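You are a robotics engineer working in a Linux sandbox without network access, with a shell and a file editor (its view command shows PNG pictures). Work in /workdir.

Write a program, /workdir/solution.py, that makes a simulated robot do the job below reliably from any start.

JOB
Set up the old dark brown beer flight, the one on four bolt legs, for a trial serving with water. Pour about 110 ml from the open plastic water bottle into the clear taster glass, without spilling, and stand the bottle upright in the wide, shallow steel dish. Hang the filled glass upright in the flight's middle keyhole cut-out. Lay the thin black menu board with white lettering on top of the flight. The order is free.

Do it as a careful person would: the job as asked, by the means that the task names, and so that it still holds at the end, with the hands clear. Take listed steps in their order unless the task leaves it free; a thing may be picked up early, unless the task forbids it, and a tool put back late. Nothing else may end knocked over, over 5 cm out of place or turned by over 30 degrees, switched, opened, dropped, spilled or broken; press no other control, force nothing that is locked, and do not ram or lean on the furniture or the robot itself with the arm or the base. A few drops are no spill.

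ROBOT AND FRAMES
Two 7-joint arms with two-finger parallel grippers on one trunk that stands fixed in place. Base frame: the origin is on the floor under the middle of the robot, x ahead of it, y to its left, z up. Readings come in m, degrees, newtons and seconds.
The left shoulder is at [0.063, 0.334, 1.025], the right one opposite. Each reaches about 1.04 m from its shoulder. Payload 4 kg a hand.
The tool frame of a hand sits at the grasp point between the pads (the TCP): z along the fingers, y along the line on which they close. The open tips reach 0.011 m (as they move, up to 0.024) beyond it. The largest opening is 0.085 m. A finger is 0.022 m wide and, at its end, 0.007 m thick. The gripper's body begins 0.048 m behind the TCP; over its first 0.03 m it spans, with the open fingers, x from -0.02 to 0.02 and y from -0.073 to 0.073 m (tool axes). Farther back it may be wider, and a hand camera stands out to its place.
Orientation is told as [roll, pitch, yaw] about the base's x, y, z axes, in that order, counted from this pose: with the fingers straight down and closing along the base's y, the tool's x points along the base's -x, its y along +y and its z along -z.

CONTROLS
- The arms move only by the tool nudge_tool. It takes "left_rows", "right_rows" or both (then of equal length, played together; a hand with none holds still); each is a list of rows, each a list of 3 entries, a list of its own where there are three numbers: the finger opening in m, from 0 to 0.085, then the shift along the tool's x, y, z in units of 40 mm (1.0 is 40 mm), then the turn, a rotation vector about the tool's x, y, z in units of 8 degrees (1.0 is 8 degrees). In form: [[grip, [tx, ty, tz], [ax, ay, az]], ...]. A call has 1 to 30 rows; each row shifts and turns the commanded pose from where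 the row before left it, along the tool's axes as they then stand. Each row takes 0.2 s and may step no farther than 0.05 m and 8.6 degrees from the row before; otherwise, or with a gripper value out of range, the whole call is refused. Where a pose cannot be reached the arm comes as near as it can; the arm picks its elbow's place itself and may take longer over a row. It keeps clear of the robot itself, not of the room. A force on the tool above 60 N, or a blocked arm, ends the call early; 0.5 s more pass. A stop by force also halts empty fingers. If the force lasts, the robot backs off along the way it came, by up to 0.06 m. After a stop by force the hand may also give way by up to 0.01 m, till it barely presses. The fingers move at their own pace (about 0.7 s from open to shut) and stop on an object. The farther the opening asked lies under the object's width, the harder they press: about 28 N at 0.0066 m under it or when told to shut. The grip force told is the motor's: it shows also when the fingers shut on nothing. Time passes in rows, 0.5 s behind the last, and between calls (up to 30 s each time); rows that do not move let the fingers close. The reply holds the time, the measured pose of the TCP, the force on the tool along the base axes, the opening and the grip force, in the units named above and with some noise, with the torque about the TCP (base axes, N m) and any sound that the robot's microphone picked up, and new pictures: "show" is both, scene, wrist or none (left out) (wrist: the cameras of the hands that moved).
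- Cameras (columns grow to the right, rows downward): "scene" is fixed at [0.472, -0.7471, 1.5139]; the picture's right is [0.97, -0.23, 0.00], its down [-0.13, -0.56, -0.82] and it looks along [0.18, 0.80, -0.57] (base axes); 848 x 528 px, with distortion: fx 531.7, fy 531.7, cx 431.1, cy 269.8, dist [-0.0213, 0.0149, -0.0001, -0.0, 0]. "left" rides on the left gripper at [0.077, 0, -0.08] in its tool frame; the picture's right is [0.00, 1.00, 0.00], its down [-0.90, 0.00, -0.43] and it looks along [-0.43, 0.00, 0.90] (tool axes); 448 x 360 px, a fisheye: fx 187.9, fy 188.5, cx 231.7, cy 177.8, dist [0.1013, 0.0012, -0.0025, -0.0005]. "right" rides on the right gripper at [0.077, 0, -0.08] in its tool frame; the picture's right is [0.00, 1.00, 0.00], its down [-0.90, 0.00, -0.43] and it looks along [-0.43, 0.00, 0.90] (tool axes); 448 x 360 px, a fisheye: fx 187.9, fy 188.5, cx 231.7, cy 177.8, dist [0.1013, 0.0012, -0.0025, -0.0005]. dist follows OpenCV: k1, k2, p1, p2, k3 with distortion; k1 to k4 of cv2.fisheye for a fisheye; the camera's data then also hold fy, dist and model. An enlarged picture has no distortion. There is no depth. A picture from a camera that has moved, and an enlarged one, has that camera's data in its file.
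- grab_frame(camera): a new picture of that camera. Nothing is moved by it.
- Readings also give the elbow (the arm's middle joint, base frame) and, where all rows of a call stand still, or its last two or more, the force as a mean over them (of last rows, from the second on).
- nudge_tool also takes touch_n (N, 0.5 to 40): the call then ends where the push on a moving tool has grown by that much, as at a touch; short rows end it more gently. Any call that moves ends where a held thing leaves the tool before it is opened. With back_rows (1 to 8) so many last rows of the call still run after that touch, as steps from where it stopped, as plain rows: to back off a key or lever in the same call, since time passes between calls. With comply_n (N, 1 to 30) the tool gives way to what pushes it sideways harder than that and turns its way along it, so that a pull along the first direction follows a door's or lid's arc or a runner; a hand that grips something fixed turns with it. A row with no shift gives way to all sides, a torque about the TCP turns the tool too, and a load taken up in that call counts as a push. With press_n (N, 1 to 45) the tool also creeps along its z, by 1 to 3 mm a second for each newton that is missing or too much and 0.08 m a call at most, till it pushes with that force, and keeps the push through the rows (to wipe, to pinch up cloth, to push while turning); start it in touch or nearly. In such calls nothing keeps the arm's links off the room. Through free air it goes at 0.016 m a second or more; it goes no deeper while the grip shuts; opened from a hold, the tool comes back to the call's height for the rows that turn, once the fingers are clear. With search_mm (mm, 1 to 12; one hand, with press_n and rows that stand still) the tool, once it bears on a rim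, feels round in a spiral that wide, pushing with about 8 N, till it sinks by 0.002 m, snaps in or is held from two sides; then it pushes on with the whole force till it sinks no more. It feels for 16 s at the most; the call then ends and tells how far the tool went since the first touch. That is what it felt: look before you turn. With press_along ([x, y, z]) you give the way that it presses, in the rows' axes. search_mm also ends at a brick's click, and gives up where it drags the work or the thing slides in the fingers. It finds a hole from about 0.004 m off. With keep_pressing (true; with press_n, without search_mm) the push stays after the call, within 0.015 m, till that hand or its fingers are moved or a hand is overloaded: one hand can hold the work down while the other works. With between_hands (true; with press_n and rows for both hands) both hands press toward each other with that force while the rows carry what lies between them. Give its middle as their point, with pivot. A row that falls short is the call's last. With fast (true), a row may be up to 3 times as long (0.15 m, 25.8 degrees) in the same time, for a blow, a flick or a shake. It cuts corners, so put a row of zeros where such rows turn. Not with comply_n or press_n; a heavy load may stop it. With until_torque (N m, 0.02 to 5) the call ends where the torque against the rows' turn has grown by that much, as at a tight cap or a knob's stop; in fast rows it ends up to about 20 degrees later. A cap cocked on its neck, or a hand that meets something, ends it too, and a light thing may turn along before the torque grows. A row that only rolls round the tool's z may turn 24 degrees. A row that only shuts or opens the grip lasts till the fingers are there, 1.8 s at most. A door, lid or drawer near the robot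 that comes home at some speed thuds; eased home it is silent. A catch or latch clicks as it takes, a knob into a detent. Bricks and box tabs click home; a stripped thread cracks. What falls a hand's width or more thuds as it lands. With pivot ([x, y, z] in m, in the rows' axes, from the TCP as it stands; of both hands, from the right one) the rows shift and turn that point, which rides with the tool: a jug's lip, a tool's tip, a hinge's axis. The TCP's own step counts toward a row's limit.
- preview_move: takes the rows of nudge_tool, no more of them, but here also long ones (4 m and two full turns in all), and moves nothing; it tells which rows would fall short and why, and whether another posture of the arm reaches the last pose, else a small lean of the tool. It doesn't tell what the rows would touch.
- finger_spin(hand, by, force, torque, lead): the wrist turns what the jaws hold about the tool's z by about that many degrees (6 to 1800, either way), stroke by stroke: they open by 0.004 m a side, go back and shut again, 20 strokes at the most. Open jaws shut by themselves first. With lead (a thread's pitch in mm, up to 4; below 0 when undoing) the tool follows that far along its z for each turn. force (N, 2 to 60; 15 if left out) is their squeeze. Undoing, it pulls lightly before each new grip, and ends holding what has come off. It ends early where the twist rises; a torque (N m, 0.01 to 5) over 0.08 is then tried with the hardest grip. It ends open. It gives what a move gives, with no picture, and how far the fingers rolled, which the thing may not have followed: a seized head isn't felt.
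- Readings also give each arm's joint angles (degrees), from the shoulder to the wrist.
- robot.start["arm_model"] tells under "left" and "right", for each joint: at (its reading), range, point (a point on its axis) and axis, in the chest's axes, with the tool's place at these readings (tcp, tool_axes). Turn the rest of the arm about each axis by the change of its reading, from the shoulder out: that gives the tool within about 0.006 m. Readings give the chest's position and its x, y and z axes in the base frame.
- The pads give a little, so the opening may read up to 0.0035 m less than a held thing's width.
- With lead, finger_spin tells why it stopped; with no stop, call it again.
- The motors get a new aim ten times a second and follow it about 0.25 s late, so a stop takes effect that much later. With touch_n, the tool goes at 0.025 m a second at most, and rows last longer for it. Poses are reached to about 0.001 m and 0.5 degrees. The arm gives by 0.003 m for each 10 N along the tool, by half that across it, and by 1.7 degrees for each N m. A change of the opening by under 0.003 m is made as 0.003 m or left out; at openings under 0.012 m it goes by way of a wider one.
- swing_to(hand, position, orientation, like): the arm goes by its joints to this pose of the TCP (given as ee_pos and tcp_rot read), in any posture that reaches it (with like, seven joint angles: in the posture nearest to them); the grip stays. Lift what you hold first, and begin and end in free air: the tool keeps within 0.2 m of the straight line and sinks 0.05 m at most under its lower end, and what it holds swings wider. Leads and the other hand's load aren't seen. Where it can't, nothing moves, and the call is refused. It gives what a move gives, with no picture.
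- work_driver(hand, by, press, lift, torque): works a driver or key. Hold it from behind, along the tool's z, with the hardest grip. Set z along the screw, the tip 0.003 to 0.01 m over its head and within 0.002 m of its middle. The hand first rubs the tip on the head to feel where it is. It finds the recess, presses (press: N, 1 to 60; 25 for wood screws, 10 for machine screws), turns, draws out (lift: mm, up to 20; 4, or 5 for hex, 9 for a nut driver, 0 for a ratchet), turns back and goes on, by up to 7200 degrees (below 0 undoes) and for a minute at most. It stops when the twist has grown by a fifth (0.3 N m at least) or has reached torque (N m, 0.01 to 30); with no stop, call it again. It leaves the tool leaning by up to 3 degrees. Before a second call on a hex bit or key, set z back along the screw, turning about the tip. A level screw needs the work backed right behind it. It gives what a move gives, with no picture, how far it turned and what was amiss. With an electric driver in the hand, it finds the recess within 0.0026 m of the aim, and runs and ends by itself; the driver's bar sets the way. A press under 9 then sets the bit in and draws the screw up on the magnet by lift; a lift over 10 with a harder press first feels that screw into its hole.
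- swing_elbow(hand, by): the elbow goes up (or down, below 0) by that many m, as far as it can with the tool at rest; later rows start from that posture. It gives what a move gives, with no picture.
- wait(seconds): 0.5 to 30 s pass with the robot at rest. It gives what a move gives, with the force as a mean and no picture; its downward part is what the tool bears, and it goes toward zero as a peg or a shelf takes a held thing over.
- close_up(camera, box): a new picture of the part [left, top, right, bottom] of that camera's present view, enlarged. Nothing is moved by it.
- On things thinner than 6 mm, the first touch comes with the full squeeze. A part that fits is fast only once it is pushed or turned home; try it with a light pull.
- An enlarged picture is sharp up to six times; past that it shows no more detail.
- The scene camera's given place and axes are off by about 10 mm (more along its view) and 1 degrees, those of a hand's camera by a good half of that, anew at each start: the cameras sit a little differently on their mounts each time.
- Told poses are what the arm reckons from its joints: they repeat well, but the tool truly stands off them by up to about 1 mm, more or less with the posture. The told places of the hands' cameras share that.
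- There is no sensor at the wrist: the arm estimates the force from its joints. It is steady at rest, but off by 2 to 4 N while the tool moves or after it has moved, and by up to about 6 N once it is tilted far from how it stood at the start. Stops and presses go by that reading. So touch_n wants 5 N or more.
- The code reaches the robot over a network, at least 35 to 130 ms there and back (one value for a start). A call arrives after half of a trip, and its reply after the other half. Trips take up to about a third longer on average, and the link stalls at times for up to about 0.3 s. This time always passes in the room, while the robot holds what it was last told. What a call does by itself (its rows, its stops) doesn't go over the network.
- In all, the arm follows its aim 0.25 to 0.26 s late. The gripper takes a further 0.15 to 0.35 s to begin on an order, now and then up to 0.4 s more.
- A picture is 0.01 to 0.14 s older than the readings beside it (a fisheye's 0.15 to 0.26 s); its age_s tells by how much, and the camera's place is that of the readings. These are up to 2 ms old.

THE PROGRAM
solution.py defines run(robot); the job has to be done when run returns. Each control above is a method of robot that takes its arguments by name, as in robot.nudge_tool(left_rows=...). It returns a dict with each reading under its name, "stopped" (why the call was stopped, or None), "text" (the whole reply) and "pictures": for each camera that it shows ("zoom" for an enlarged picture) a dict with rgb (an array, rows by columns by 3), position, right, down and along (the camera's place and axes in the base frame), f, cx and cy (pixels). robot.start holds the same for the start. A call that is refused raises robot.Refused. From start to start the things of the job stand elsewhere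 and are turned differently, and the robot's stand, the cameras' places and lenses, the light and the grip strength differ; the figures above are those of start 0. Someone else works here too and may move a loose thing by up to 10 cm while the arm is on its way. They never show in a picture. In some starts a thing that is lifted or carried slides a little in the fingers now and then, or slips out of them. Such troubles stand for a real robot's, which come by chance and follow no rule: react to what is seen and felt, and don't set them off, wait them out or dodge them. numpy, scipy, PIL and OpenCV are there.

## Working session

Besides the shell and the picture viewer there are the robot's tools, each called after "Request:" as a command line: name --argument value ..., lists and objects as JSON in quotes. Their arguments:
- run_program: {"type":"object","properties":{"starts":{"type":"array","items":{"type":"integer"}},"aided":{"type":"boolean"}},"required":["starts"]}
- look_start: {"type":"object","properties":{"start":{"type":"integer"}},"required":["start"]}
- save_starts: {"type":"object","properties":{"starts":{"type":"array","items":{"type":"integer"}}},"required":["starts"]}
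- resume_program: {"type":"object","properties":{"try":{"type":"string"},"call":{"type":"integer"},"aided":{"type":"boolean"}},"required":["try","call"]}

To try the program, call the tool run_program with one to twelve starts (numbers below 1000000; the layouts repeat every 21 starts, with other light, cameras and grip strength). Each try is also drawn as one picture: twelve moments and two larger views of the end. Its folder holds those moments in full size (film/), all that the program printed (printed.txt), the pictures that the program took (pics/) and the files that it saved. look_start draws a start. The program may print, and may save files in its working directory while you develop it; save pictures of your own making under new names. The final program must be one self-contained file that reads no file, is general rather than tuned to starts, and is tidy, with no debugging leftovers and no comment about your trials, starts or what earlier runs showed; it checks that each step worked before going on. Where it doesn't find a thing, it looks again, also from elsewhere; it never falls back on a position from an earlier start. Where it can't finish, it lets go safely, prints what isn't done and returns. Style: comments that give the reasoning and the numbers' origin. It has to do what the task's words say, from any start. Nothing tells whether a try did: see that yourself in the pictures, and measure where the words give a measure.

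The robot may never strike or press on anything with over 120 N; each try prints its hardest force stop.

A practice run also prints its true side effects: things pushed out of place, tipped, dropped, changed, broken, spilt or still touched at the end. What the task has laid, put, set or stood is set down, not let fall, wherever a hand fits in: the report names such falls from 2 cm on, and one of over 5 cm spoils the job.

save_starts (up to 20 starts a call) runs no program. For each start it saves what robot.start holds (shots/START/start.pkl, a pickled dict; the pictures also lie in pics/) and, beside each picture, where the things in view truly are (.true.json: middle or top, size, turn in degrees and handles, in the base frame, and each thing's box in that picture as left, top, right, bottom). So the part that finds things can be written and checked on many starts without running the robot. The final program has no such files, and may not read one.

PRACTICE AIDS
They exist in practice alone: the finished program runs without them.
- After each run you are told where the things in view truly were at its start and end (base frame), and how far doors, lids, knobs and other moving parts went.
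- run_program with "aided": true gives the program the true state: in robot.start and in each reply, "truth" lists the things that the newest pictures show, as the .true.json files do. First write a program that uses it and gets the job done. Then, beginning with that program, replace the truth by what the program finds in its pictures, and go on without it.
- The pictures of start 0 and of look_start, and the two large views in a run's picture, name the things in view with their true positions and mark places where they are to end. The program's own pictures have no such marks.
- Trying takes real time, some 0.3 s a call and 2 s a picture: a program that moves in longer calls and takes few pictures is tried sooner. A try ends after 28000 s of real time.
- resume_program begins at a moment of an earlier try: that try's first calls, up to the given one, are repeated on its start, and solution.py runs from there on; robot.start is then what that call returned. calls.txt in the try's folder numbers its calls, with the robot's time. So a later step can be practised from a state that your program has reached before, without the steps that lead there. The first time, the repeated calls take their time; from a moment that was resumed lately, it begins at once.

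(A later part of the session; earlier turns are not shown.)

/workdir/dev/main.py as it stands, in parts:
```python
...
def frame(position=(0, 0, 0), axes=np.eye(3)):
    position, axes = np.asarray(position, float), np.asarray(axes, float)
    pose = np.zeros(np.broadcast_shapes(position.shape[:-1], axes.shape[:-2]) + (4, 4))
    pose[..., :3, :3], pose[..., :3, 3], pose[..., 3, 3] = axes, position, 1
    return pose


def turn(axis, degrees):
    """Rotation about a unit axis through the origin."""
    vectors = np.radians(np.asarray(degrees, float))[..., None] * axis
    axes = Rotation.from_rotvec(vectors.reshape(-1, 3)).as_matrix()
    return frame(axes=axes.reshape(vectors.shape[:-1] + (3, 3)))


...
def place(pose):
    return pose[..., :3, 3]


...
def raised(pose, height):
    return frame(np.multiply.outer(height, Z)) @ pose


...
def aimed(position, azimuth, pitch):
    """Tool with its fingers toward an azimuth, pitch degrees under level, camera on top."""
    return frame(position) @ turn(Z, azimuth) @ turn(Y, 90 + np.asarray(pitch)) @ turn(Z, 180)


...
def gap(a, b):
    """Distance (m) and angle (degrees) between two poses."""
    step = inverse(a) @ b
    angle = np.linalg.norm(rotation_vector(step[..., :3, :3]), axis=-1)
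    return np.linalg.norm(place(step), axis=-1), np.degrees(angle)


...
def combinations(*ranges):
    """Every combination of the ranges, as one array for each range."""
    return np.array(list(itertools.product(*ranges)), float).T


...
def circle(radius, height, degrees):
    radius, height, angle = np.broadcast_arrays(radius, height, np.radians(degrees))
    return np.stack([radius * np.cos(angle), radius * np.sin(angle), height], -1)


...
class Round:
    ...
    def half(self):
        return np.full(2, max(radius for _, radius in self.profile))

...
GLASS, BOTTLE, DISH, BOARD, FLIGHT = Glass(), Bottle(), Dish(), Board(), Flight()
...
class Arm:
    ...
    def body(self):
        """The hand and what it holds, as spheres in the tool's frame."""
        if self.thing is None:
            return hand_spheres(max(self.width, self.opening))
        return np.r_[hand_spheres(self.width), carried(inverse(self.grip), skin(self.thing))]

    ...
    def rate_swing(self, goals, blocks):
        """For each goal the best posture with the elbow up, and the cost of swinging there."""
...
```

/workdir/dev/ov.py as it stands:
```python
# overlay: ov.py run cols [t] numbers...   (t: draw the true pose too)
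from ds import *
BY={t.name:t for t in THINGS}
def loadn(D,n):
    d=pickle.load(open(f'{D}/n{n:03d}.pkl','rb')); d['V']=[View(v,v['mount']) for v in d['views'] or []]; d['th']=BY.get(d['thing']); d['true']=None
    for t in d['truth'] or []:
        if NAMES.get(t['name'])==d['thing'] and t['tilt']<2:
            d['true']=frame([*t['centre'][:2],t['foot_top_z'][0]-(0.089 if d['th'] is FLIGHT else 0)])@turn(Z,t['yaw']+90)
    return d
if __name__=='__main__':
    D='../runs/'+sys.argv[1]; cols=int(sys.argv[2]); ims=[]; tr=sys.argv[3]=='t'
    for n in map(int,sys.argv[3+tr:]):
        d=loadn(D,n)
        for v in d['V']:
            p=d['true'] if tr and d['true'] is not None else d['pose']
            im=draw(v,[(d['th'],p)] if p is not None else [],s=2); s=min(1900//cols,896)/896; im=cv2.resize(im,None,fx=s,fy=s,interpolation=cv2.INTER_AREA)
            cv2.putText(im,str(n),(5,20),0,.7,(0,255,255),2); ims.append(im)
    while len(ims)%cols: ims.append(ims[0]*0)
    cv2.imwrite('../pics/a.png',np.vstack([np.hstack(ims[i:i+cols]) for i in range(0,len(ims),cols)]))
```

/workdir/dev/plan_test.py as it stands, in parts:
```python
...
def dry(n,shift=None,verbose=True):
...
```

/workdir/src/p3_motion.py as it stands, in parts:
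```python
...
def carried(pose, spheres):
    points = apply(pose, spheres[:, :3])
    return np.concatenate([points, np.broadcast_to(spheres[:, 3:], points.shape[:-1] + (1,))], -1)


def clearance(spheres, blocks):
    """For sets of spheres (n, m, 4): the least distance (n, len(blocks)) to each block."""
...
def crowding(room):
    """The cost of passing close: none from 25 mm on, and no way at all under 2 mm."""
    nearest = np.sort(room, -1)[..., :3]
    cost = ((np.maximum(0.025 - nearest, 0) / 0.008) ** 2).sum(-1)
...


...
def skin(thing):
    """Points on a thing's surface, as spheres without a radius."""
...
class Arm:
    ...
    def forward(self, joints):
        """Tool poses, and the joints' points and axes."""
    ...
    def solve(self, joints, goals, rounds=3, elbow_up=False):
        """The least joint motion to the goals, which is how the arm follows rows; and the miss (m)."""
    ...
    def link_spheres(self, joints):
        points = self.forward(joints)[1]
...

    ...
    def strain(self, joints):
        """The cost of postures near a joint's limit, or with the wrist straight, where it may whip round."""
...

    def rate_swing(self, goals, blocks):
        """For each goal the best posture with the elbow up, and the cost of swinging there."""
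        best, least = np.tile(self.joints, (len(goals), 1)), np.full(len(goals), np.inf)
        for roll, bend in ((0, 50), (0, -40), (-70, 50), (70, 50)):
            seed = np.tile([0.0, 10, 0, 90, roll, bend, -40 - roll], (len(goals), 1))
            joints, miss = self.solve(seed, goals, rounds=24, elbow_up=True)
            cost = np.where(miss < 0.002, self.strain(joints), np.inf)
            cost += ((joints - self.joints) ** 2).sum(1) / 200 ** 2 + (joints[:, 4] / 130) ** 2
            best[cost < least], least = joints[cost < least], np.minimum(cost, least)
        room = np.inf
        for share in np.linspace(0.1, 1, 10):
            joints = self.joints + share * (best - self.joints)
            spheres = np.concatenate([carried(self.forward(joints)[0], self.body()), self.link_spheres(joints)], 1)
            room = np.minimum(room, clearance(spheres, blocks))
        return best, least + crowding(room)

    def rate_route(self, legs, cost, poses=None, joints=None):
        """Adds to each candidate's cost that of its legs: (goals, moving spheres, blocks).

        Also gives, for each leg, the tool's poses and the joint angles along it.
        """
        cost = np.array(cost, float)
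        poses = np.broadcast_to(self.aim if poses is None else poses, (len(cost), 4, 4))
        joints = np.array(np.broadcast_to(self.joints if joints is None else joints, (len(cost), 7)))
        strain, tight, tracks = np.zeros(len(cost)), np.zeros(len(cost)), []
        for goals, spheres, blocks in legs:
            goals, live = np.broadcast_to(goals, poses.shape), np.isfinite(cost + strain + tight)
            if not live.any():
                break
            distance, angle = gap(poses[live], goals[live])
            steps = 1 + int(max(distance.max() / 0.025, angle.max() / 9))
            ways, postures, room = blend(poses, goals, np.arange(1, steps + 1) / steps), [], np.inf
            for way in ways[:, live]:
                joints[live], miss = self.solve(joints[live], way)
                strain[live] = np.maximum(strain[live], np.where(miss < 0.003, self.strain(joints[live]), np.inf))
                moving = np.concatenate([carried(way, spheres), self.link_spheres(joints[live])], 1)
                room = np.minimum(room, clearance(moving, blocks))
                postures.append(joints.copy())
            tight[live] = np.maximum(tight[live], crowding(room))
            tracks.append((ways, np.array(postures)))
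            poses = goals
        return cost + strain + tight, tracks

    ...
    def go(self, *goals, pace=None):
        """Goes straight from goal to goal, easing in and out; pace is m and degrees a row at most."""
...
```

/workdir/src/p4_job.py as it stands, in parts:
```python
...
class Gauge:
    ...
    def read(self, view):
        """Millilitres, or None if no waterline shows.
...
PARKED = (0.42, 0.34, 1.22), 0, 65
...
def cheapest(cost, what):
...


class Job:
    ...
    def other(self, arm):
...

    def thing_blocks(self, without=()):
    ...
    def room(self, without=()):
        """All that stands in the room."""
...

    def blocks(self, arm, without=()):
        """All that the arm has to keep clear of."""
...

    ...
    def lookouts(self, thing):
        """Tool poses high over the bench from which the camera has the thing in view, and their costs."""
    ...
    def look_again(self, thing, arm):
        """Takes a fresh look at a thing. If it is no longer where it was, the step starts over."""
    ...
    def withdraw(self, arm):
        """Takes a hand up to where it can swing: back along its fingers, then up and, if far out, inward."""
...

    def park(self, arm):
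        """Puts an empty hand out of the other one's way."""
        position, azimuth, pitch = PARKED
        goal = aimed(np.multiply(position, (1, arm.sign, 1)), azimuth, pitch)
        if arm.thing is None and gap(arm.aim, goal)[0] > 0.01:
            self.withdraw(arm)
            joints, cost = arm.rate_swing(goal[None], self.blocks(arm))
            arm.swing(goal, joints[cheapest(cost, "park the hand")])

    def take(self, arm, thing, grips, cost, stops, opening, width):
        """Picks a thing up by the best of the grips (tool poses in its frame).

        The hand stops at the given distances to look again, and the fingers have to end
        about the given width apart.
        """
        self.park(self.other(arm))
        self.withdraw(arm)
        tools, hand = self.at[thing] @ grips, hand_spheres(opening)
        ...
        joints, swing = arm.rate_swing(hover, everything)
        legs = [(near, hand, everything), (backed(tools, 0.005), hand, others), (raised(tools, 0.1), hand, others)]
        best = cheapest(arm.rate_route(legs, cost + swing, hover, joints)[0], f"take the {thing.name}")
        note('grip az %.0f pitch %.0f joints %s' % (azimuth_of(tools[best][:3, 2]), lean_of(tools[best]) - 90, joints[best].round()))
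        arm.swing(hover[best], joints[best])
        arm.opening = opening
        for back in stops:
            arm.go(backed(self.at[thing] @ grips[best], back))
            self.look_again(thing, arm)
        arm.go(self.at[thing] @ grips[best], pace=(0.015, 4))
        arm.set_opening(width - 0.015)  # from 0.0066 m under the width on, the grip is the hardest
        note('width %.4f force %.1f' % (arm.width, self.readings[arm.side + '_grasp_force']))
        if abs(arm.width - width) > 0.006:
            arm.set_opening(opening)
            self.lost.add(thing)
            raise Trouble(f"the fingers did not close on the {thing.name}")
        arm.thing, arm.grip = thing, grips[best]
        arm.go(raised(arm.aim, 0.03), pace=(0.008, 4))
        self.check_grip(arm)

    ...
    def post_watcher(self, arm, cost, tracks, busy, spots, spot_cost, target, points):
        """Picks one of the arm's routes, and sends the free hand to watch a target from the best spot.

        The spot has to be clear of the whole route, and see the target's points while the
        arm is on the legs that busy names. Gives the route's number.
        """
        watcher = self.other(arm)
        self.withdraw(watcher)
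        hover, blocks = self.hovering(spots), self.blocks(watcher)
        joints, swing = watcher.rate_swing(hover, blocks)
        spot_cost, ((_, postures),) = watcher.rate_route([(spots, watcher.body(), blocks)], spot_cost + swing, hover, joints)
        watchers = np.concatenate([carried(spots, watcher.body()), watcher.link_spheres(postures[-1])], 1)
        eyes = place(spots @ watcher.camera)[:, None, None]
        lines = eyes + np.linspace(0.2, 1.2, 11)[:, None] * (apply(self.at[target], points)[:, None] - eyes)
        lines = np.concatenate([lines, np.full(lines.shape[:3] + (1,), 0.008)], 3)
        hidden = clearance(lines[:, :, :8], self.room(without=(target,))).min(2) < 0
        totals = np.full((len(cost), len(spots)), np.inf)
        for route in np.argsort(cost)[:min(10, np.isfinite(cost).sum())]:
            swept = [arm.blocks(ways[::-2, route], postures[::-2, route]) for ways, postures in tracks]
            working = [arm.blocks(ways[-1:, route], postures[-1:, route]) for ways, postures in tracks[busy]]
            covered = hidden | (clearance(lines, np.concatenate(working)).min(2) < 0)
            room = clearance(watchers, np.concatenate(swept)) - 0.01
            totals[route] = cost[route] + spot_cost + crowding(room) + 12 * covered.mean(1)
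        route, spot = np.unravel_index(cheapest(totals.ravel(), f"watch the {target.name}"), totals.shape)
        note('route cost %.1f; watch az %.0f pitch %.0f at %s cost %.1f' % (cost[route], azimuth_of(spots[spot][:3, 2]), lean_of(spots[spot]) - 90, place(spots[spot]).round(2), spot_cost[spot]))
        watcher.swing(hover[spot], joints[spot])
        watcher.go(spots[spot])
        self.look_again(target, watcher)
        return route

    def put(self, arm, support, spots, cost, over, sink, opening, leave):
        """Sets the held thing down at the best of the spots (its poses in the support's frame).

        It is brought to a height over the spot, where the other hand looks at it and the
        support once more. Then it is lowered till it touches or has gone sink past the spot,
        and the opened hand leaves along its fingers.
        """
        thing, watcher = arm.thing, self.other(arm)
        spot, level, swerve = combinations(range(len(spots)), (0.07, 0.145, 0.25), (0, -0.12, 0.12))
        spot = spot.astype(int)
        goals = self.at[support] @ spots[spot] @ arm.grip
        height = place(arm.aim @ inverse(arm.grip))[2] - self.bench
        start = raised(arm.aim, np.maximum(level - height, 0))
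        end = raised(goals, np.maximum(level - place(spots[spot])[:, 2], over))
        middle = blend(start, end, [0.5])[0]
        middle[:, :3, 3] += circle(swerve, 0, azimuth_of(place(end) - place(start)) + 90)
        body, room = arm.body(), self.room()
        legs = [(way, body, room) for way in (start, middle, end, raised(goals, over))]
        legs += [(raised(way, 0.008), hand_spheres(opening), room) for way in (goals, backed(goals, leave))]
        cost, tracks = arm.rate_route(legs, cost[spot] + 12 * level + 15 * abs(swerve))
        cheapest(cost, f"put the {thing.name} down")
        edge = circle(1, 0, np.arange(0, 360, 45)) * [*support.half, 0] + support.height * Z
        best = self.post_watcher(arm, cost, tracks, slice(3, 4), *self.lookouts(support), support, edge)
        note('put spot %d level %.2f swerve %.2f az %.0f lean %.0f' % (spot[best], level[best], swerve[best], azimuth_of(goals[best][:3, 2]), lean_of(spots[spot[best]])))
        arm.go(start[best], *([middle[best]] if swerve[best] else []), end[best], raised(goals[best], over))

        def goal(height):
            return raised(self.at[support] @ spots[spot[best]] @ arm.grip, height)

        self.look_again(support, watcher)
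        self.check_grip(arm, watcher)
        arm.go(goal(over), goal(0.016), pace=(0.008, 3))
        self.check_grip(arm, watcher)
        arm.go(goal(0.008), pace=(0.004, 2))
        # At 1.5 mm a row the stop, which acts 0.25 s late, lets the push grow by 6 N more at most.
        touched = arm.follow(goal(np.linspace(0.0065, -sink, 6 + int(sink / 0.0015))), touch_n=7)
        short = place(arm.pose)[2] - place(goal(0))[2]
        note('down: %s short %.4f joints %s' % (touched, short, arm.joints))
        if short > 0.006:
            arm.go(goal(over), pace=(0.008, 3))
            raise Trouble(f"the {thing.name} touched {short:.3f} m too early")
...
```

```bash
cd /workdir; python3 - <<'E'
p='src/p4_job.py'; s=open(p).read()
s=s.replace('''        joints, swing = watcher.rate_swing(hover, blocks)
        spot_cost, ((_, postures),)''','''        joints, swing = watcher.rate_swing(hover, blocks)
        cheapest(swing, f"watch the {target.name}")
        spot_cost, ((_, postures),)''')
s=s.replace('''        thing, watcher = arm.thing, self.other(arm)
        spot, level, swerve''','''        thing, watcher = arm.thing, self.other(arm)
        self.park(watcher)
        spot, level, swerve''')
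s=s.replace('''        body, room = arm.body(), self.room()
        legs = [(way, body, room) for way in (start, middle, end, raised(goals, over))]''','''        body, room = arm.body(), self.blocks(arm)
        legs = [(way, body, room) for way in (start, middle, end, raised(goals, over))]''')
s=s.replace('''        cheapest(cost, f"put the {thing.name} down")
        edge = circle(1, 0, np.arange(0, 360, 45)) * [*support.half, 0] + support.height * Z
        best = self.post_watcher(arm, cost, tracks, slice(3, 4), *self.lookouts(support), support, edge)
''','''        best = cheapest(cost, f"put the {thing.name} down")
''')
s=s.replace('''end[best], raised(goals[best], over))

        def goal(height):
            return raised(self.at[support] @ spots[spot[best]] @ arm.grip, height)

        self.look_again(support, watcher)
''','''end[best], raised(goals[best], over))
        rest = [(ways[:, [best]], postures[:, [best]]) for ways, postures in tracks[3:]]
        edge = circle(1, 0, np.arange(0, 360, 45)) * [*support.half, 0] + support.height * Z
        self.post_watcher(arm, np.zeros(1), rest, slice(1), *self.lookouts(support), support, edge)

        def goal(height):
            return raised(self.at[support] @ spots[spot[best]] @ arm.grip, height)

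''')
open(p,'w').write(s)
E
cd dev; python3 -c "import ds"; (python3 plan_test.py q 0 1 2 3 4 5 6 7 8 9 10 > /tmp/a.txt 2>&1 &  python3 plan_test.py q 11 12 13 14 15 16 17 18 19 20 > /tmp/b.txt 2>&1; wait); cut -c1-330 /tmp/a.txt /tmp/b.txt
```

```text
0 ok 7s 9/12 0.7 | 14/162 12.3 | 37/117 0.1 | 35/117 2.2 | 24/80 2.4 | 15/144 1.1 | 22/68 0.5 | 91/9792 1.9 | 38/171 1.0 | 20/117 0.2 | 14/117 4.4 | 36/60 1.8 | 64/117 2.9 | 17/117 0.2 | 17/117 4.7
1 ok 7s 8/12 2.9 | 7/162 15.4 | 25/117 0.1 | 23/117 2.8 | 40/80 1.0 | 66/144 5.2 | 38/68 0.3 | 76/9792 6.0 | 95/171 1.8 | 16/117 0.2 | 13/117 4.4 | 43/60 1.4 | 85/117 2.8 | 25/117 0.1 | 23/117 4.3
2 ok 7s 7/12 1.4 | 7/162 15.4 | 28/117 0.1 | 26/117 2.8 | 45/80 1.2 | 67/144 0.8 | 40/68 0.3 | 89/9792 1.5 | 75/171 1.2 | 24/117 0.1 | 24/117 4.4 | 44/60 1.3 | 84/117 2.8 | 26/117 0.1 | 24/117 4.3
3 ok 8s 9/12 0.7 | 15/162 12.3 | 37/117 0.1 | 35/117 2.2 | 55/80 1.7 | 55/144 0.9 | 32/68 0.7 | 125/9792 1.6 | 82/171 0.8 | 56/117 0.1 | 56/117 3.1 | 43/60 0.8 | 78/117 2.8 | 12/117 0.1 | 12/117 4.4
4 ok 8s 10/12 0.7 | 36/162 9.2 | 43/117 0.0 | 43/117 1.5 | 43/80 2.3 | 13/144 0.8 | 36/68 0.3 | 117/9792 1.5 | 31/171 1.4 | 17/117 0.1 | 16/117 4.4 | 44/60 1.5 | 89/117 2.5 | 28/117 0.1 | 22/117 4.2
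5 ok 8s 9/12 0.7 | 20/162 12.3 | 37/117 0.1 | 35/117 2.2 | 36/80 1.4 | 14/144 0.9 | 28/68 0.4 | 79/9792 1.6 | 36/171 1.1 | 16/117 0.2 | 16/117 4.4 | 44/60 1.2 | 71/117 3.5 | 32/117 0.1 | 26/117 4.6
6 ok 6s 10/12 0.8 | 20/162 12.3 | 33/117 0.1 | 31/117 2.2 | 35/80 1.5 | 17/144 1.0 | 16/68 0.8 | 91/9792 1.8 | 54/171 0.9 | 36/117 0.1 | 36/117 4.1 | 20/60 2.0 | 69/117 2.8 | 11/117 0.1 | 11/117 4.6
7 FAIL there is no clear way to park the hand 5s 7/12 1.4 | 7/162 15.4 | 28/117 0.1 | 26/117 2.8 | 36/80 1.7 | 46/144 11.5 | 24/68 0.6 | 15/9792 14.2 | 96/171 2.3 | 16/117 0.1 | 14/117 5.8
8 ok 6s 8/12 3.0 | 7/162 15.4 | 25/117 0.1 | 23/117 2.8 | 40/80 2.8 | 15/144 0.9 | 40/68 0.7 | 144/9792 1.7 | 99/171 1.7 | 50/117 0.1 | 49/117 3.9 | 46/60 1.1 | 84/117 3.0 | 23/117 0.1 | 18/117 4.3
9 ok 6s 10/12 0.8 | 26/162 12.3 | 33/117 0.1 | 31/117 2.2 | 55/80 2.0 | 16/144 0.9 | 36/68 0.2 | 112/9792 2.2 | 47/171 1.2 | 25/117 0.1 | 24/117 4.4 | 41/60 1.5 | 81/117 2.9 | 29/117 0.1 | 27/117 4.5
10 FAIL there is no clear way to park the hand 5s 8/12 3.0 | 5/162 15.4 | 25/117 0.1 | 23/117 2.8 | 53/80 1.1 | 45/144 1.2 | 28/68 0.7 | 96/9792 2.1 | 72/171 1.3 | 17/117 0.2 | 14/117 4.4
11 ok 7s 10/12 0.8 | 20/162 12.3 | 33/117 0.1 | 31/117 2.2 | 41/80 2.2 | 53/144 0.9 | 36/68 0.7 | 124/9792 1.6 | 111/171 0.8 | 57/117 0.1 | 57/117 2.8 | 44/60 1.2 | 77/117 2.5 | 11/117 0.1 | 11/117 4.4
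12 ok 8s 10/12 0.8 | 19/162 12.3 | 33/117 0.1 | 31/117 2.2 | 42/80 1.5 | 32/144 1.3 | 32/68 0.6 | 60/9792 2.1 | 90/171 1.2 | 24/117 0.1 | 23/117 4.4 | 41/60 1.0 | 68/117 3.2 | 29/117 0.1 | 25/117 4.5
13 ok 7s 10/12 0.8 | 26/162 12.3 | 33/117 0.1 | 31/117 2.2 | 28/80 1.6 | 14/144 1.0 | 30/68 0.4 | 80/9792 1.7 | 62/171 1.2 | 27/117 0.1 | 24/117 4.4 | 45/60 1.4 | 75/117 3.1 | 27/117 0.1 | 22/117 4.5
14 ok 8s 12/12 2.1 | 30/162 12.3 | 30/117 0.1 | 29/117 2.3 | 38/80 1.4 | 61/144 2.0 | 38/68 0.3 | 65/9792 2.8 | 101/171 2.5 | 27/117 0.1 | 21/117 4.4 | 48/60 1.2 | 74/117 3.0 | 25/117 0.1 | 21/117 4.4
15 FAIL there is no clear way to park the hand 5s 12/12 2.2 | 26/162 12.3 | 30/117 0.1 | 23/117 2.9 | 34/80 1.6 | 39/144 0.8 | 20/68 0.7 | 60/9792 1.6 | 104/171 1.0 | 38/117 0.0 | 38/117 4.1
16 ok 7s 12/12 2.2 | 33/162 12.3 | 30/117 0.1 | 23/117 2.9 | 37/80 1.5 | 58/144 1.6 | 40/68 0.3 | 28/9792 2.3 | 126/171 1.1 | 36/117 0.0 | 36/117 4.1 | 43/60 1.3 | 79/117 3.1 | 27/117 0.1 | 25/117 4.4
17 ok 7s 10/12 0.7 | 36/162 9.2 | 43/117 0.0 | 43/117 1.5 | 43/80 1.7 | 13/144 0.8 | 36/68 0.3 | 82/9792 1.6 | 35/171 1.3 | 23/117 0.1 | 20/117 4.4 | 43/60 1.2 | 90/117 2.5 | 30/117 0.1 | 25/117 4.2
18 ok 5s 10/12 0.8 | 26/162 12.3 | 33/117 0.1 | 31/117 2.2 | 44/80 0.7 | 12/144 0.8 | 34/68 0.2 | 111/9792 1.6 | 36/171 1.3 | 21/117 0.2 | 15/117 4.4 | 43/60 1.3 | 79/117 3.0 | 29/117 0.1 | 27/117 4.5
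19 ok 5s 9/12 0.7 | 20/162 12.3 | 37/117 0.1 | 35/117 2.2 | 28/80 1.7 | 14/144 1.0 | 36/68 0.3 | 121/9792 1.7 | 55/171 1.3 | 16/117 0.2 | 13/117 4.4 | 41/60 1.4 | 82/117 3.1 | 32/117 0.1 | 29/117 4.6
20 ok 5s 9/12 0.7 | 15/162 12.3 | 37/117 0.1 | 35/117 2.2 | 35/80 1.3 | 13/144 0.8 | 20/68 0.5 | 73/9792 1.6 | 40/171 1.0 | 29/117 0.1 | 29/117 4.4 | 29/60 1.3 | 68/117 3.5 | 32/117 0.1 | 26/117 4.6
```

```bash
cd /workdir; python3 - <<'E'
p='src/p3_motion.py'; s=open(p).read()
old=s[s.index('    def rate_swing(self'):s.index('    def rate_route(')]
new='''    def rate_swing(self, goals, blocks, start=None):
        """For each goal the best posture with the elbow up, and the cost of swinging there."""
        start = np.broadcast_to(self.joints if start is None else start, (len(goals), 7))
        best, least = start.copy(), np.full(len(goals), np.inf)
        for roll, bend in ((0, 50), (0, -40), (-70, 50), (70, 50)):
            seed = np.tile([0.0, 10, 0, 90, roll, bend, -40 - roll], (len(goals), 1))
            joints, miss = self.solve(seed, goals, rounds=24, elbow_up=True)
            cost = np.where(miss < 0.002, self.strain(joints), np.inf)
            cost += ((joints - start) ** 2).sum(1) / 200 ** 2 + (joints[:, 4] / 130) ** 2
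            best[cost < least], least = joints[cost < least], np.minimum(cost, least)
        room = np.inf
        for share in np.linspace(0.1, 1, 10):
            joints = start + share * (best - start)
            spheres = np.concatenate([carried(self.forward(joints)[0], self.body()), self.link_spheres(joints)], 1)
            room = np.minimum(room, clearance(spheres, blocks))
        return best, least + crowding(room)

'''
s=s.replace(old,new); open(p,'w').write(s)
p='src/p4_job.py'; s=open(p).read()
old=s[s.index('    def park(self'):s.index('    def take(self')]
new='''    def park(self, arm):
        """Puts an empty hand out of the other one's way, with a step aside first if the swing needs it."""
        position, azimuth, pitch = PARKED
        goal = aimed(np.multiply(position, (1, arm.sign, 1)), azimuth, pitch)
        if arm.thing is not None or gap(arm.aim, goal)[0] < 0.01:
            return
        self.withdraw(arm)
        shifts = combinations((0, -0.1, 0.1), arm.sign * np.array([0, 0.1, 0.2]), (0, 0.08)).T
        asides, blocks = frame(shifts) @ arm.aim, self.blocks(arm)
        cost, ((_, postures),) = arm.rate_route([(asides, arm.body(), blocks)], 10 * np.linalg.norm(shifts, axis=1))
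        joints, swing = arm.rate_swing(np.broadcast_to(goal, asides.shape), blocks, postures[-1])
        best = cheapest(cost + swing, "park the hand")
        if best:
            arm.go(asides[best])
        arm.swing(goal, joints[best])

'''
s=s.replace(old,new)
s=s.replace('''        self.look_again(thing, arm)

    # ---- the menu board''','''        self.look_again(thing, arm)
        self.park(watcher)

    # ---- the menu board''')
open(p,'w').write(s)
E
cd dev; cat > t14.py <<'E'
from plan_test import *
rng=np.random.default_rng(int(sys.argv[1]))
for i in range(int(sys.argv[2])):
    n=int(rng.integers(21)); th=[GLASS,BOTTLE,DISH,BOARD][i%4]; info=[]
    def shift(job):
        for _ in range(200):
            d=circle(rng.uniform(.04,.1),0,rng.uniform(0,360)); p=frame(d)@job.at[th]
            if th is BOARD: p=p@turn(Z,rng.uniform(-25,25))
            bl=np.array(job.thing_blocks(without=(th,))+job.furniture)
            if clearance(carried(p,skin(th))[None],bl).min()>.02 and place(p)[0]-th.half[0]>.32: break
        job.at[th]=p; info.append(place(p).round(2))
    res,out,t,job=dry(n,shift)
    print(n,th.name,info[0],res,' | '.join(o.split(' cost ')[1] for o in out if ', cost' in o),flush=True)
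E
python3 -c "import ds"; (python3 plan_test.py q 7 10 15 > /tmp/a.txt 2>&1; python3 t14.py 1 32 >> /tmp/a.txt 2>&1 &  python3 t14.py 2 32 > /tmp/b.txt 2>&1; wait); cut -c1-230 /tmp/a.txt /tmp/b.txt | grep -v ' ok ' ; grep -c ' ok ' /tmp/a.txt /tmp/b.txt
```

```text
2 menu board [0.67 0.14 0.88] FAIL there is no clear way to take the menu board 0.1 | inf
10 menu board [0.62 0.18 0.88] FAIL there is no clear way to take the menu board 0.1 | inf
/tmp/a.txt:33
/tmp/b.txt:32
```

```bash
cd /workdir; cat > solution.py <<'E'
import sys
sys.path.insert(0,'/workdir/dev')
from wrap import run
E
cd dev; python3 -c "import ds"
```

```text
(no output)
```

Request:
run_program --starts '[0]' --aided true

```text
start 0: the program ran to its end; ended at 349 s after 243 calls; force stops 0; side effects: water bottle is still touched; picture: runs/015_start0/film.png
truly, at the start (base frame, m): water bottle middle [0.812, -0.17, 0.966], turned -21.0 degrees; taster glass middle [0.644, 0.044, 0.913], turned 162.0 degrees; steel parts dish middle [0.53, -0.278, 0.881], turned -9.0 degrees; old beer flight second keyhole top [0.752, 0.1, 0.906], turned -90.0 degrees; menu board middle [0.55, 0.18, 0.881], turned -90.0 degrees; old beer flight middle [0.783, 0.1, 0.959], turned -90.0 degrees; cherry offcut middle [0.55, 0.18, 0.87], turned -90.0 degrees; work light button middle [0.66, 0.418, 1.153], slid to -0.0 (shut 0.0, open 0.002)
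truly, at the end (base frame, m): water bottle middle [0.53, -0.275, 1.034], turned -24.0 degrees; taster glass middle [0.644, 0.044, 0.913], turned 162.0 degrees; steel parts dish middle [0.53, -0.278, 0.881], turned -9.0 degrees; old beer flight second keyhole top [0.752, 0.1, 0.906], turned -90.0 degrees; menu board middle [0.819, 0.102, 0.97], turned -90.0 degrees; old beer flight middle [0.783, 0.1, 0.959], turned -90.0 degrees; lid middle [0.5, -0.43, 0.866], turned -90.0 degrees; small-headed carriage bolt middle [0.725, -0.033, 0.917], turned -90.0 degrees; oak flight board middle [0.78, -0.4, 0.975], turned -90.0 degrees; assembly cradle middle [0.78, -0.4, 0.912], turned -90.0 degrees; cherry offcut middle [0.55, 0.18, 0.87], turned -90.0 degrees; grimy carriage bolt middle [0.841, -0.025, 0.917], turned -90.0 degrees; grimy carriage bolt middle [0.727, 0.235, 0.917], turned -90.0 degrees; new carriage bolt middle [0.74, -0.575, 0.868], turned -90.0 degrees; new carriage bolt middle [0.74, -0.609, 0.868], turned -90.0 degrees; top supply drawer middle [0.602, -0.549, 0.713], slid to 0.0 (shut 0.0, open 0.36)
truly, parts that move: work light button slides from 0 (shut) to 2 (open) mm: -0 at the start, -0 to -0 on the way, -0 at the end; first toolbox latch turns from 0 (shut) to 80 (open) degrees: -0 at the start, -0 to -0 on the way, -0 at the end; second toolbox latch turns from 0 (shut) to 80 (open) degrees: -0 at the start, -0 to -0 on the way, -0 at the end; toolbox handle turns from 0 (shut) to 90 (open) degrees: -0 at the start, -0 to -0 on the way, -0 at the end; top tool drawer slides from 0 (shut) to 360 (open) mm: 0 at the start, 0 to 0 on the way, 0 at the end; middle tool drawer slides from 0 (shut) to 360 (open) mm: 0 at the start, 0 to 0 on the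 way, 0 at the end; toolbox lid turns from 0 (shut) to 100 (open) degrees: -0 at the start, -0 to -0 on the way, -0 at the end; top supply drawer slides from 0 (shut) to 360 (open) mm: 0 at the start, 0 to 0 on the way, 0 at the end
stand_bottle: the bottle touched 0.011 m too early
stand_bottle: the bottle touched 0.010 m too early
stand_bottle: the bottle touched 0.011 m too early
stand_bottle: the bottle touched 0.011 m too early
stand_bottle: the bottle touched 0.011 m too early
```

```bash
cd /workdir; cut -c1-220 runs/015_start0/log.txt
```

```text
c26 44.2 bench 0.8604
c26 44.2 [1] detect flight at 0.860: 0.77 / 0.48 pos [0.783  0.101  0.8604] err [-0.   1.   0.4] tilt 0
c26 44.2 [2] detect dish at 0.860: 1.11 / 0.00 pos [ 0.5304 -0.2776  0.8604] err [0.4 0.4 0.4] tilt 0
c26 44.2 [3] detect bottle at 0.860: 0.82 / 0.13 pos [ 0.8126 -0.1696  0.8604] err [0.6 0.4 0.9] tilt 0
c26 44.2 [4] detect menu board at 0.880: 1.78 / 1.34 pos [0.5506 0.1806 0.8804] err [0.6 0.6 0.4] tilt 0
c26 44.2 [5] detect glass at 0.860: 0.57 / 0.27 pos [0.6446 0.0454 0.8604] err [ 0.6  1.4 -0.1] tilt 0
c26 44.2 park the hand: 18 of 18, cost 0.2
c27 73.3 take the menu board: 9 of 12, cost 0.6
c27 73.3 grip az -90 pitch 65 joints [ -7.  26.  -0.  55. -25. 101.  93.]
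c31 82.6 [6] detect menu board at 0.880: 2.55 / 1.97 pos [0.55   0.1807 0.8804] err [-0.   0.7  0.4] tilt 0
c34 85.1 [7] detect menu board at 0.880: 2.48 / 1.84 pos [0.55   0.1805 0.8804] err [-0.   0.5  0.4] tilt 0
c36 88.6 width 0.0499 force 27.7
c39 91.4 [8] in hand menu board score 2.05 shift [-0.4 -0.   1. ] turn 0.2 width 0.0499 pos [0.5497 0.1802 0.9095] err [-0.3  0.2 -0.5] tilt 0
c39 91.4 put the menu board down: 14 of 162, cost 12.3
c39 91.4 put spot 5 level 0.14 swerve 0.00 az -54 lean 20
c40 98.6 watch the flight: 37 of 117, cost 0.1
c40 98.6 watch the flight: 35 of 117, cost 2.2
c40 98.6 route cost 0.0; watch az 20 pitch 45 at [0.61 0.04 1.17] cost 0.7
c44 103.5 [9] detect flight at 0.860: 0.72 / 0.28 pos [0.7834 0.1014 0.8604] err [0.4 1.4 0.4] tilt 0
c47 104.7 [10] in hand menu board score 0.91 shift [-0.  0.  1.] turn -0.0 width 0.0499 pos [0.8167 0.1011 1.0076] err [-0.6  1.1  0.5] tilt 20
c51 107.2 [11] in hand menu board score 1.06 shift [-0.6  0.  -0. ] turn 0.3 width 0.0499 pos [0.8175 0.1026 0.9993] err [0.1 0.6 0.3] tilt 20
c53 110.4 down: None short -0.0003 joints [  5.1  55.   -2.7  34.9 -21.8  69.3  92.3]
c57 114.8 [12] detect menu board at 0.969: 1.43 / 1.10 pos [0.8189 0.1031 0.9694] err [-0.1  1.1  0.4] tilt 0
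c57 114.8 park the hand: 18 of 18, cost 0.1
c59 119.8 park the hand: 7 of 18, cost 0.3
c60 125.0 take the bottle: 22 of 80, cost 2.6
c60 125.0 grip az -31 pitch 20 joints [  46.   35.    1.   73.   74.   72. -103.]
c64 133.2 [13] detect bottle at 0.860: 0.97 / 0.00 pos [ 0.8116 -0.1692  0.8604] err [-0.4  0.8  0.9] tilt 0
c67 135.6 [14] detect bottle at 0.860: 0.88 / 0.00 pos [ 0.812  -0.1696  0.8604] err [0.  0.4 0.9] tilt 0
c70 137.8 [15] detect bottle at 0.860: 0.78 / 0.00 pos [ 0.8124 -0.1696  0.8604] err [0.4 0.4 0.9] tilt 0
c72 141.6 width 0.0595 force 27.9
c75 144.4 [16] in hand bottle score 0.68 shift [-0.6  0.   1.4] turn -0.6 width 0.0595 pos [ 0.8119 -0.1701  0.8887] err [ 1.1 -0.3 -0.8] tilt 0
c75 144.4 pour: 16 of 144, cost 1.2
c75 144.4 watch the glass: 22 of 68, cost 0.5
c75 144.4 watch the glass: 91 of 9792, cost 2.0
c75 144.4 route cost 1.2; watch az -75 pitch 20 at [0.61 0.19 0.96] cost 0.8
c79 155.2 [17] detect glass at 0.860: 0.77 / 0.00 pos [0.6436 0.045  0.8604] err [-0.4  1.  -0.1] tilt 0
c79 155.2 pour heading 60 hand -85
c83 163.0 [18] in hand bottle score 0.58 shift [-0.2 -0.   1.2] turn -0.2 width 0.0595 pos [0.6349 0.0285 1.0114] err [ 1.2 -0.9 -0.1] tilt 0
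c84 163.0 [19] detect glass at 0.860: 0.75 / 0.00 pos [0.6436 0.0454 0.8604] err [-0.4  1.4 -0.1] tilt 0
c89 170.5 [20] in hand bottle score 0.56 shift [-10.5   0.    5. ] turn -2.3 width 0.0595 pos [ 0.5539 -0.1038  0.9841] err [-1.9 -8.6 -8.7] tilt 45
c90 170.5 [21] detect glass at 0.860: 0.72 / 0.00 pos [0.6436 0.0454 0.8604] err [-0.4  1.4 -0.1] tilt 0
c95 175.9 [22] in hand bottle score 0.54 shift [-0. -0. -0.] turn 0.3 width 0.0595 pos [ 0.5383 -0.1382  0.9475] err [ -3.1 -11.4  -4. ] tilt 70
c96 175.9 [23] detect glass at 0.860: 0.73 / 0.00 pos [0.6436 0.0454 0.8604] err [-0.4  1.4 -0.1] tilt 0
c100 177.9 gauge 8.7 near 0.0006 far -0.0004
c100 177.9 [24] t 177.90 tilt 70.00 real 69.97 water 0.0 match 0.73
c101 177.9 gauge 30.3 near 0.0007 far 0.0002
c101 177.9 [25] t 177.90 tilt 70.00 real 69.97 water 0.0 match 0.75
c103 178.9 gauge 104.1 near 0.0005 far -0.0005
c103 178.9 [26] t 178.90 tilt 71.00 real 70.79 water 0.0 match 0.77
c105 179.8 gauge 20.8 near 0.0007 far 0.0003
c105 179.8 [27] t 179.80 tilt 72.00 real 71.80 water 0.0 match 0.75
c107 180.7 gauge 43.9 near 0.0005 far -0.0004
c107 180.7 [28] t 180.70 tilt 73.00 real 72.93 water 0.0 match 0.77
c109 181.6 gauge 163.8 near 0.0004 far -0.0006
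c109 181.6 [29] t 181.60 tilt 74.00 real 73.97 water 0.0 match 0.78
c111 182.5 gauge 163.8 near 0.0004 far -0.0006
c111 182.5 [30] t 182.50 tilt 75.00 real 74.92 water 0.0 match 0.75
c113 183.3 gauge 164.9 near 0.0007 far -0.0002
c113 183.3 [31] t 183.30 tilt 76.00 real 75.93 water 0.0 match 0.78
c115 184.2 gauge 166.0 near 0.0006 far 0.0000
c115 184.2 [32] t 184.20 tilt 77.00 real 76.65 water 0.0 match 0.75
c117 185.1 gauge 3.6 near 0.0005 far 0.0004
c117 185.1 [33] t 185.10 tilt 78.00 real 77.82 water 0.0 match 0.77
c119 186.0 gauge 2.6 near 0.0008 far -0.0007
c119 186.0 [34] t 186.00 tilt 79.00 real 78.93 water 0.0 match 0.76
c121 186.9 gauge 3.6 near 0.0007 far -0.0007
c121 186.9 [35] t 186.90 tilt 80.00 real 79.97 water 0.0 match 0.72
c123 187.8 gauge 7.6 near 0.0118 far 0.0007
c123 187.8 [36] t 187.80 tilt 81.00 real 80.95 water 7.6 match 0.71
c125 188.6 gauge 17.9 near 0.0138 far 0.0283
c125 188.6 [37] t 188.60 tilt 81.50 real 81.46 water 17.9 match 0.75
c127 189.5 gauge 24.9 near 0.0286 far 0.0066
c127 189.5 [38] t 189.50 tilt 82.00 real 81.83 water 24.9 match 0.78
c129 190.4 gauge 34.1 near 0.0088 far 0.0219
c129 190.4 [39] t 190.40 tilt 82.00 real 81.80 water 34.1 match 0.74
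c131 191.3 gauge 37.3 near 0.0186 far 0.0115
c131 191.3 [40] t 191.30 tilt 82.00 real 81.80 water 37.3 match 0.74
c133 192.2 gauge 43.2 near 0.0279 far 0.0306
c133 192.2 [41] t 192.20 tilt 82.50 real 82.50 water 43.2 match 0.76
c135 193.0 gauge 48.0 near 0.0324 far -0.0032
c135 193.0 [42] t 193.00 tilt 83.00 real 82.88 water 48.0 match 0.74
c137 193.9 gauge 56.4 near 0.0309 far 0.0129
c137 193.9 [43] t 193.90 tilt 83.50 real 83.39 water 56.4 match 0.74
c139 194.8 gauge 65.3 near 0.0398 far 0.0206
c139 194.8 [44] t 194.80 tilt 84.00 real 83.98 water 65.3 match 0.78
c141 195.7 gauge 73.8 near 0.0325 far 0.0231
c141 195.7 [45] t 195.70 tilt 84.50 real 84.33 water 73.8 match 0.77
c143 196.6 gauge 81.8 near 0.0407 far 0.0232
c143 196.6 [46] t 196.60 tilt 84.50 real 84.33 water 81.8 match 0.75
c145 197.4 gauge 86.8 near 0.0314 far 0.0244
c145 197.4 [47] t 197.40 tilt 84.50 real 84.33 water 86.8 match 0.75
c147 198.3 gauge 91.9 near 0.0062 far 0.0301
c147 198.3 [48] t 198.30 tilt 84.50 real 84.33 water 91.9 match 0.75
c149 199.2 gauge 95.3 near 0.0258 far 0.0125
c149 199.2 [49] t 199.20 tilt 84.50 real 84.33 water 95.3 match 0.74
c151 200.2 gauge 98.8 near 0.0509 far 0.0200
c151 200.2 [50] t 200.20 tilt 84.50 real 84.33 water 98.8 match 0.79
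c153 201.1 gauge 101.5 near 0.0341 far 0.0080
c153 201.1 [51] t 201.10 tilt 84.50 real 84.33 water 101.5 match 0.77
c155 202.0 gauge 107.7 near 0.0486 far 0.0040
c155 202.0 [52] t 202.00 tilt 84.50 real 84.33 water 107.7 match 0.74
c158 205.6 gauge 105.0 near 0.0585 far 0.0217
c158 205.6 [53] t 205.60 tilt 84.50 real 77.25 water 105.0 match 0.78
c162 218.1 park the hand: 9 of 18, cost 1.3
c164 225.2 put the bottle down: 36 of 171, cost 1.0
c164 225.2 put spot 1 level 0.07 swerve 0.00 az -35 lean 0
c165 231.8 watch the dish: 17 of 117, cost 0.2
c165 231.8 watch the dish: 14 of 117, cost 4.4
c165 231.8 route cost 0.0; watch az -100 pitch 45 at [ 0.58 -0.02  1.17] cost 1.4
c169 238.7 [54] detect dish at 0.860: 1.00 / 0.69 pos [ 0.5298 -0.2766  0.8604] err [-0.2  1.4  0.4] tilt 0
c172 239.9 [55] in hand bottle score 0.66 shift [ 9.7 -0.  -6.6] turn 1.7 width 0.0595 pos [ 0.5308 -0.2767  0.938 ] err [-0.4  0.8 -0.5] tilt 2
c176 244.3 [56] in hand bottle score 0.70 shift [ 0.4 -0.   0.8] turn 0.5 width 0.0595 pos [ 0.5316 -0.2768  0.8777] err [ 0.8 -0.3 -0.8] tilt 0
c178 247.3 STOPPED nudge_tool: stopped in row 4 (right hand): the force on the tool changed by as much as was asked; the commanded pose now lies on the row's line, as far along as the tool got
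c178 247.3 down: stopped in row 4 (right hand): the force on the tool changed by as much as was asked; the commanded pose now lies on the row's line, as far along as the tool got short 0.0112 joints [  47.1   31.6    4.7
c179 250.1 stand_bottle: the bottle touched 0.011 m too early
c179 250.1 park the hand: 12 of 18, cost 0.3
c180 255.0 put the bottle down: 36 of 171, cost 0.8
c180 255.0 put spot 1 level 0.07 swerve 0.00 az -35 lean 0
c181 256.7 watch the dish: 19 of 117, cost 0.2
c181 256.7 watch the dish: 14 of 117, cost 4.4
c181 256.7 route cost 0.0; watch az -100 pitch 45 at [ 0.57 -0.02  1.17] cost 1.4
c185 263.7 [57] detect dish at 0.860: 0.89 / 0.51 pos [ 0.5308 -0.2754  0.8604] err [0.8 2.6 0.4] tilt 0
c188 264.9 [58] in hand bottle score 0.70 shift [ 0.   0.  -0.4] turn -0.2 width 0.0595 pos [ 0.529  -0.2757  0.9272] err [ 0.5 -0.6 -0.3] tilt 1
c192 269.0 [59] in hand bottle score 0.67 shift [-0.8 -0.   0.6] turn 0.1 width 0.0595 pos [ 0.531  -0.2747  0.8768] err [ 0.3 -0.5 -1.7] tilt 1
c194 271.8 STOPPED nudge_tool: stopped in row 3 (right hand): the force on the tool changed by as much as was asked; the commanded pose now lies on the row's line, as far along as the tool got
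c194 271.8 down: stopped in row 3 (right hand): the force on the tool changed by as much as was asked; the commanded pose now lies on the row's line, as far along as the tool got short 0.0104 joints [  46.6   31.7    4. 
c195 274.6 stand_bottle: the bottle touched 0.010 m too early
c195 274.6 park the hand: 12 of 18, cost 0.3
c196 279.6 put the bottle down: 34 of 171, cost 0.8
c196 279.6 put spot 1 level 0.07 swerve 0.00 az -35 lean 0
c197 281.6 watch the dish: 19 of 117, cost 0.2
c197 281.6 watch the dish: 14 of 117, cost 4.4
c197 281.6 route cost 0.0; watch az -100 pitch 45 at [ 0.58 -0.02  1.17] cost 1.4
c201 288.5 [60] detect dish at 0.860: 0.93 / 0.55 pos [ 0.5308 -0.2754  0.8604] err [0.8 2.6 0.4] tilt 0
c204 289.8 [61] in hand bottle score 0.71 shift [-0. -0. -1.] turn -0.9 width 0.0595 pos [ 0.5288 -0.2745  0.9281] err [-0.9  0.3 -0.4] tilt 0
c208 293.9 [62] in hand bottle score 0.69 shift [ 1. -0.  1.] turn 0.9 width 0.0595 pos [ 0.5326 -0.2777  0.8787] err [ 0.3 -0.8  0.2] tilt 1
c210 296.9 STOPPED nudge_tool: stopped in row 4 (right hand): the force on the tool changed by as much as was asked; the commanded pose now lies on the row's line, as far along as the tool got
c210 296.9 down: stopped in row 4 (right hand): the force on the tool changed by as much as was asked; the commanded pose now lies on the row's line, as far along as the tool got short 0.0112 joints [  46.    31.8    3.3
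c211 299.7 stand_bottle: the bottle touched 0.011 m too early
c211 299.7 park the hand: 12 of 18, cost 0.3
c212 304.7 put the bottle down: 35 of 171, cost 0.8
c212 304.7 put spot 1 level 0.07 swerve 0.00 az -35 lean 0
c213 306.5 watch the dish: 20 of 117, cost 0.2
c213 306.5 watch the dish: 14 of 117, cost 4.4
c213 306.5 route cost 0.0; watch az -100 pitch 45 at [ 0.58 -0.02  1.17] cost 1.4
c217 313.3 [63] detect dish at 0.860: 0.82 / 0.71 pos [ 0.5294 -0.277   0.8604] err [-0.6  1.   0.4] tilt 0
c220 314.6 [64] in hand bottle score 0.68 shift [-0.4  0.  -0.4] turn -0.2 width 0.0595 pos [ 0.5289 -0.2747  0.927 ] err [-0.3 -0.3 -0.5] tilt 0
c224 318.6 [65] in hand bottle score 0.72 shift [ 0. -0.  0.] turn -0.0 width 0.0595 pos [ 0.5278 -0.2758  0.878 ] err [-0.4 -0.4 -0.5] tilt 1
c226 321.6 STOPPED nudge_tool: stopped in row 4 (right hand): the force on the tool changed by as much as was asked; the commanded pose now lies on the row's line, as far along as the tool got
c226 321.6 down: stopped in row 4 (right hand): the force on the tool changed by as much as was asked; the commanded pose now lies on the row's line, as far along as the tool got short 0.0111 joints [  45.4   31.4    2.5
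c227 324.4 stand_bottle: the bottle touched 0.011 m too early
c227 324.4 park the hand: 12 of 18, cost 0.3
c228 329.3 put the bottle down: 35 of 171, cost 0.9
c228 329.3 put spot 1 level 0.07 swerve 0.00 az -35 lean 0
c229 331.2 watch the dish: 20 of 117, cost 0.2
c229 331.2 watch the dish: 14 of 117, cost 4.4
c229 331.2 route cost 0.0; watch az -100 pitch 45 at [ 0.57 -0.02  1.17] cost 1.4
c233 338.0 [66] detect dish at 0.860: 0.92 / 0.65 pos [ 0.5304 -0.2754  0.8604] err [0.4 2.6 0.4] tilt 0
c236 339.2 [67] in hand bottle score 0.69 shift [-0.4 -0.   0. ] turn -0.2 width 0.0595 pos [ 0.5291 -0.2767  0.927 ] err [ 0.4 -0.4 -1.5] tilt 0
c240 343.4 [68] in hand bottle score 0.71 shift [ 0.4 -0.  -0. ] turn 0.3 width 0.0595 pos [ 0.5323 -0.2753  0.8786] err [ 0.2 -0.4 -0.9] tilt 1
c242 346.3 STOPPED nudge_tool: stopped in row 4 (right hand): the force on the tool changed by as much as was asked; the commanded pose now lies on the row's line, as far along as the tool got
c242 346.3 down: stopped in row 4 (right hand): the force on the tool changed by as much as was asked; the commanded pose now lies on the row's line, as far along as the tool got short 0.0112 joints [  45.    31.8    2. 
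c243 349.1 stand_bottle: the bottle touched 0.011 m too early
c243 349.1 end cpu 43
```

View /workdir/runs/015_start0/film.png

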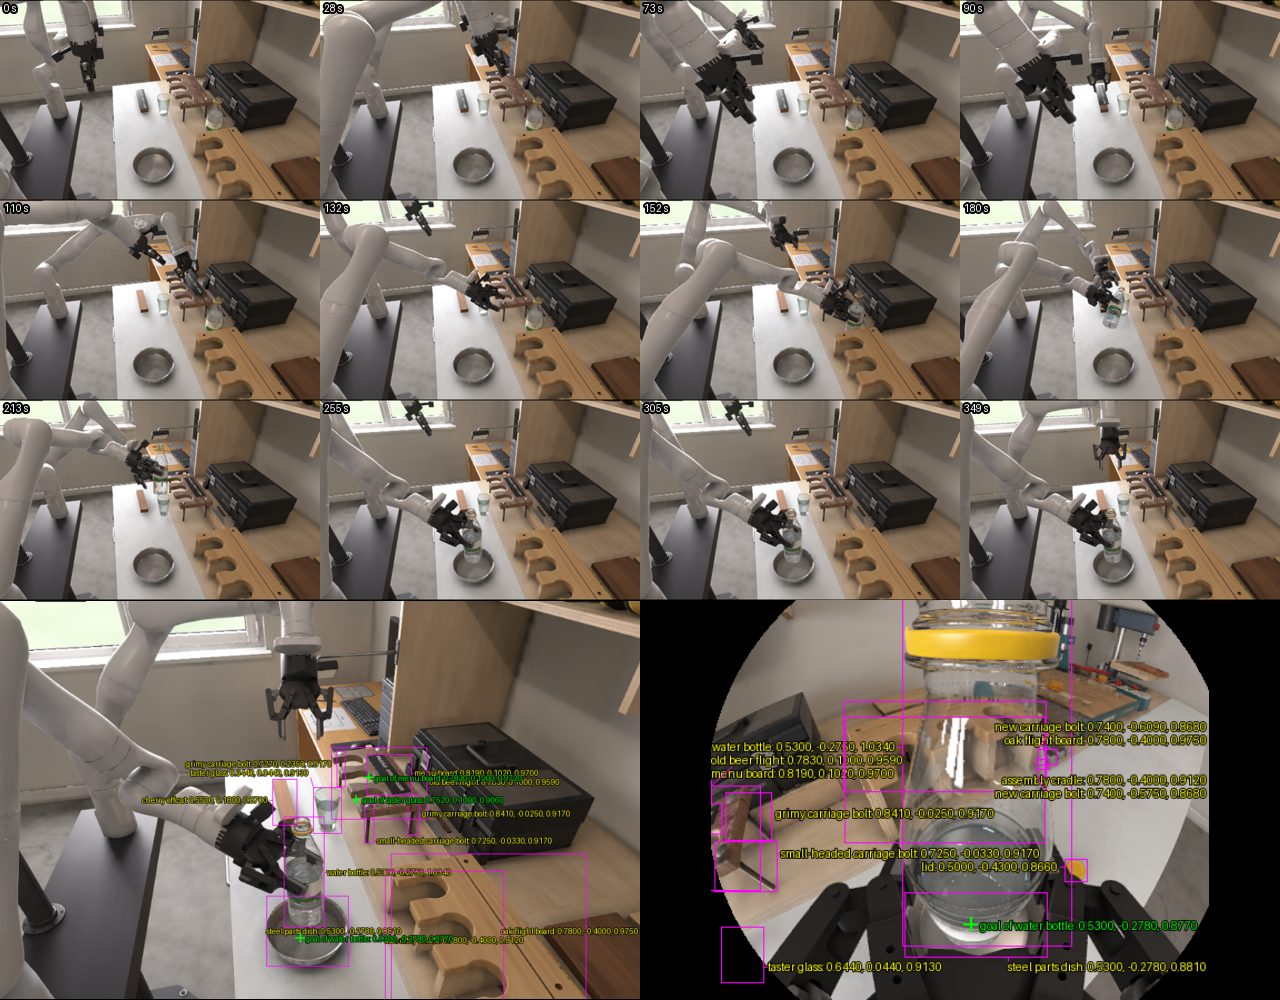

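```bash
cd /workdir/dev; python3 ov.py 015_start0 4 18 20 22 55
```

```text
(no output)
```

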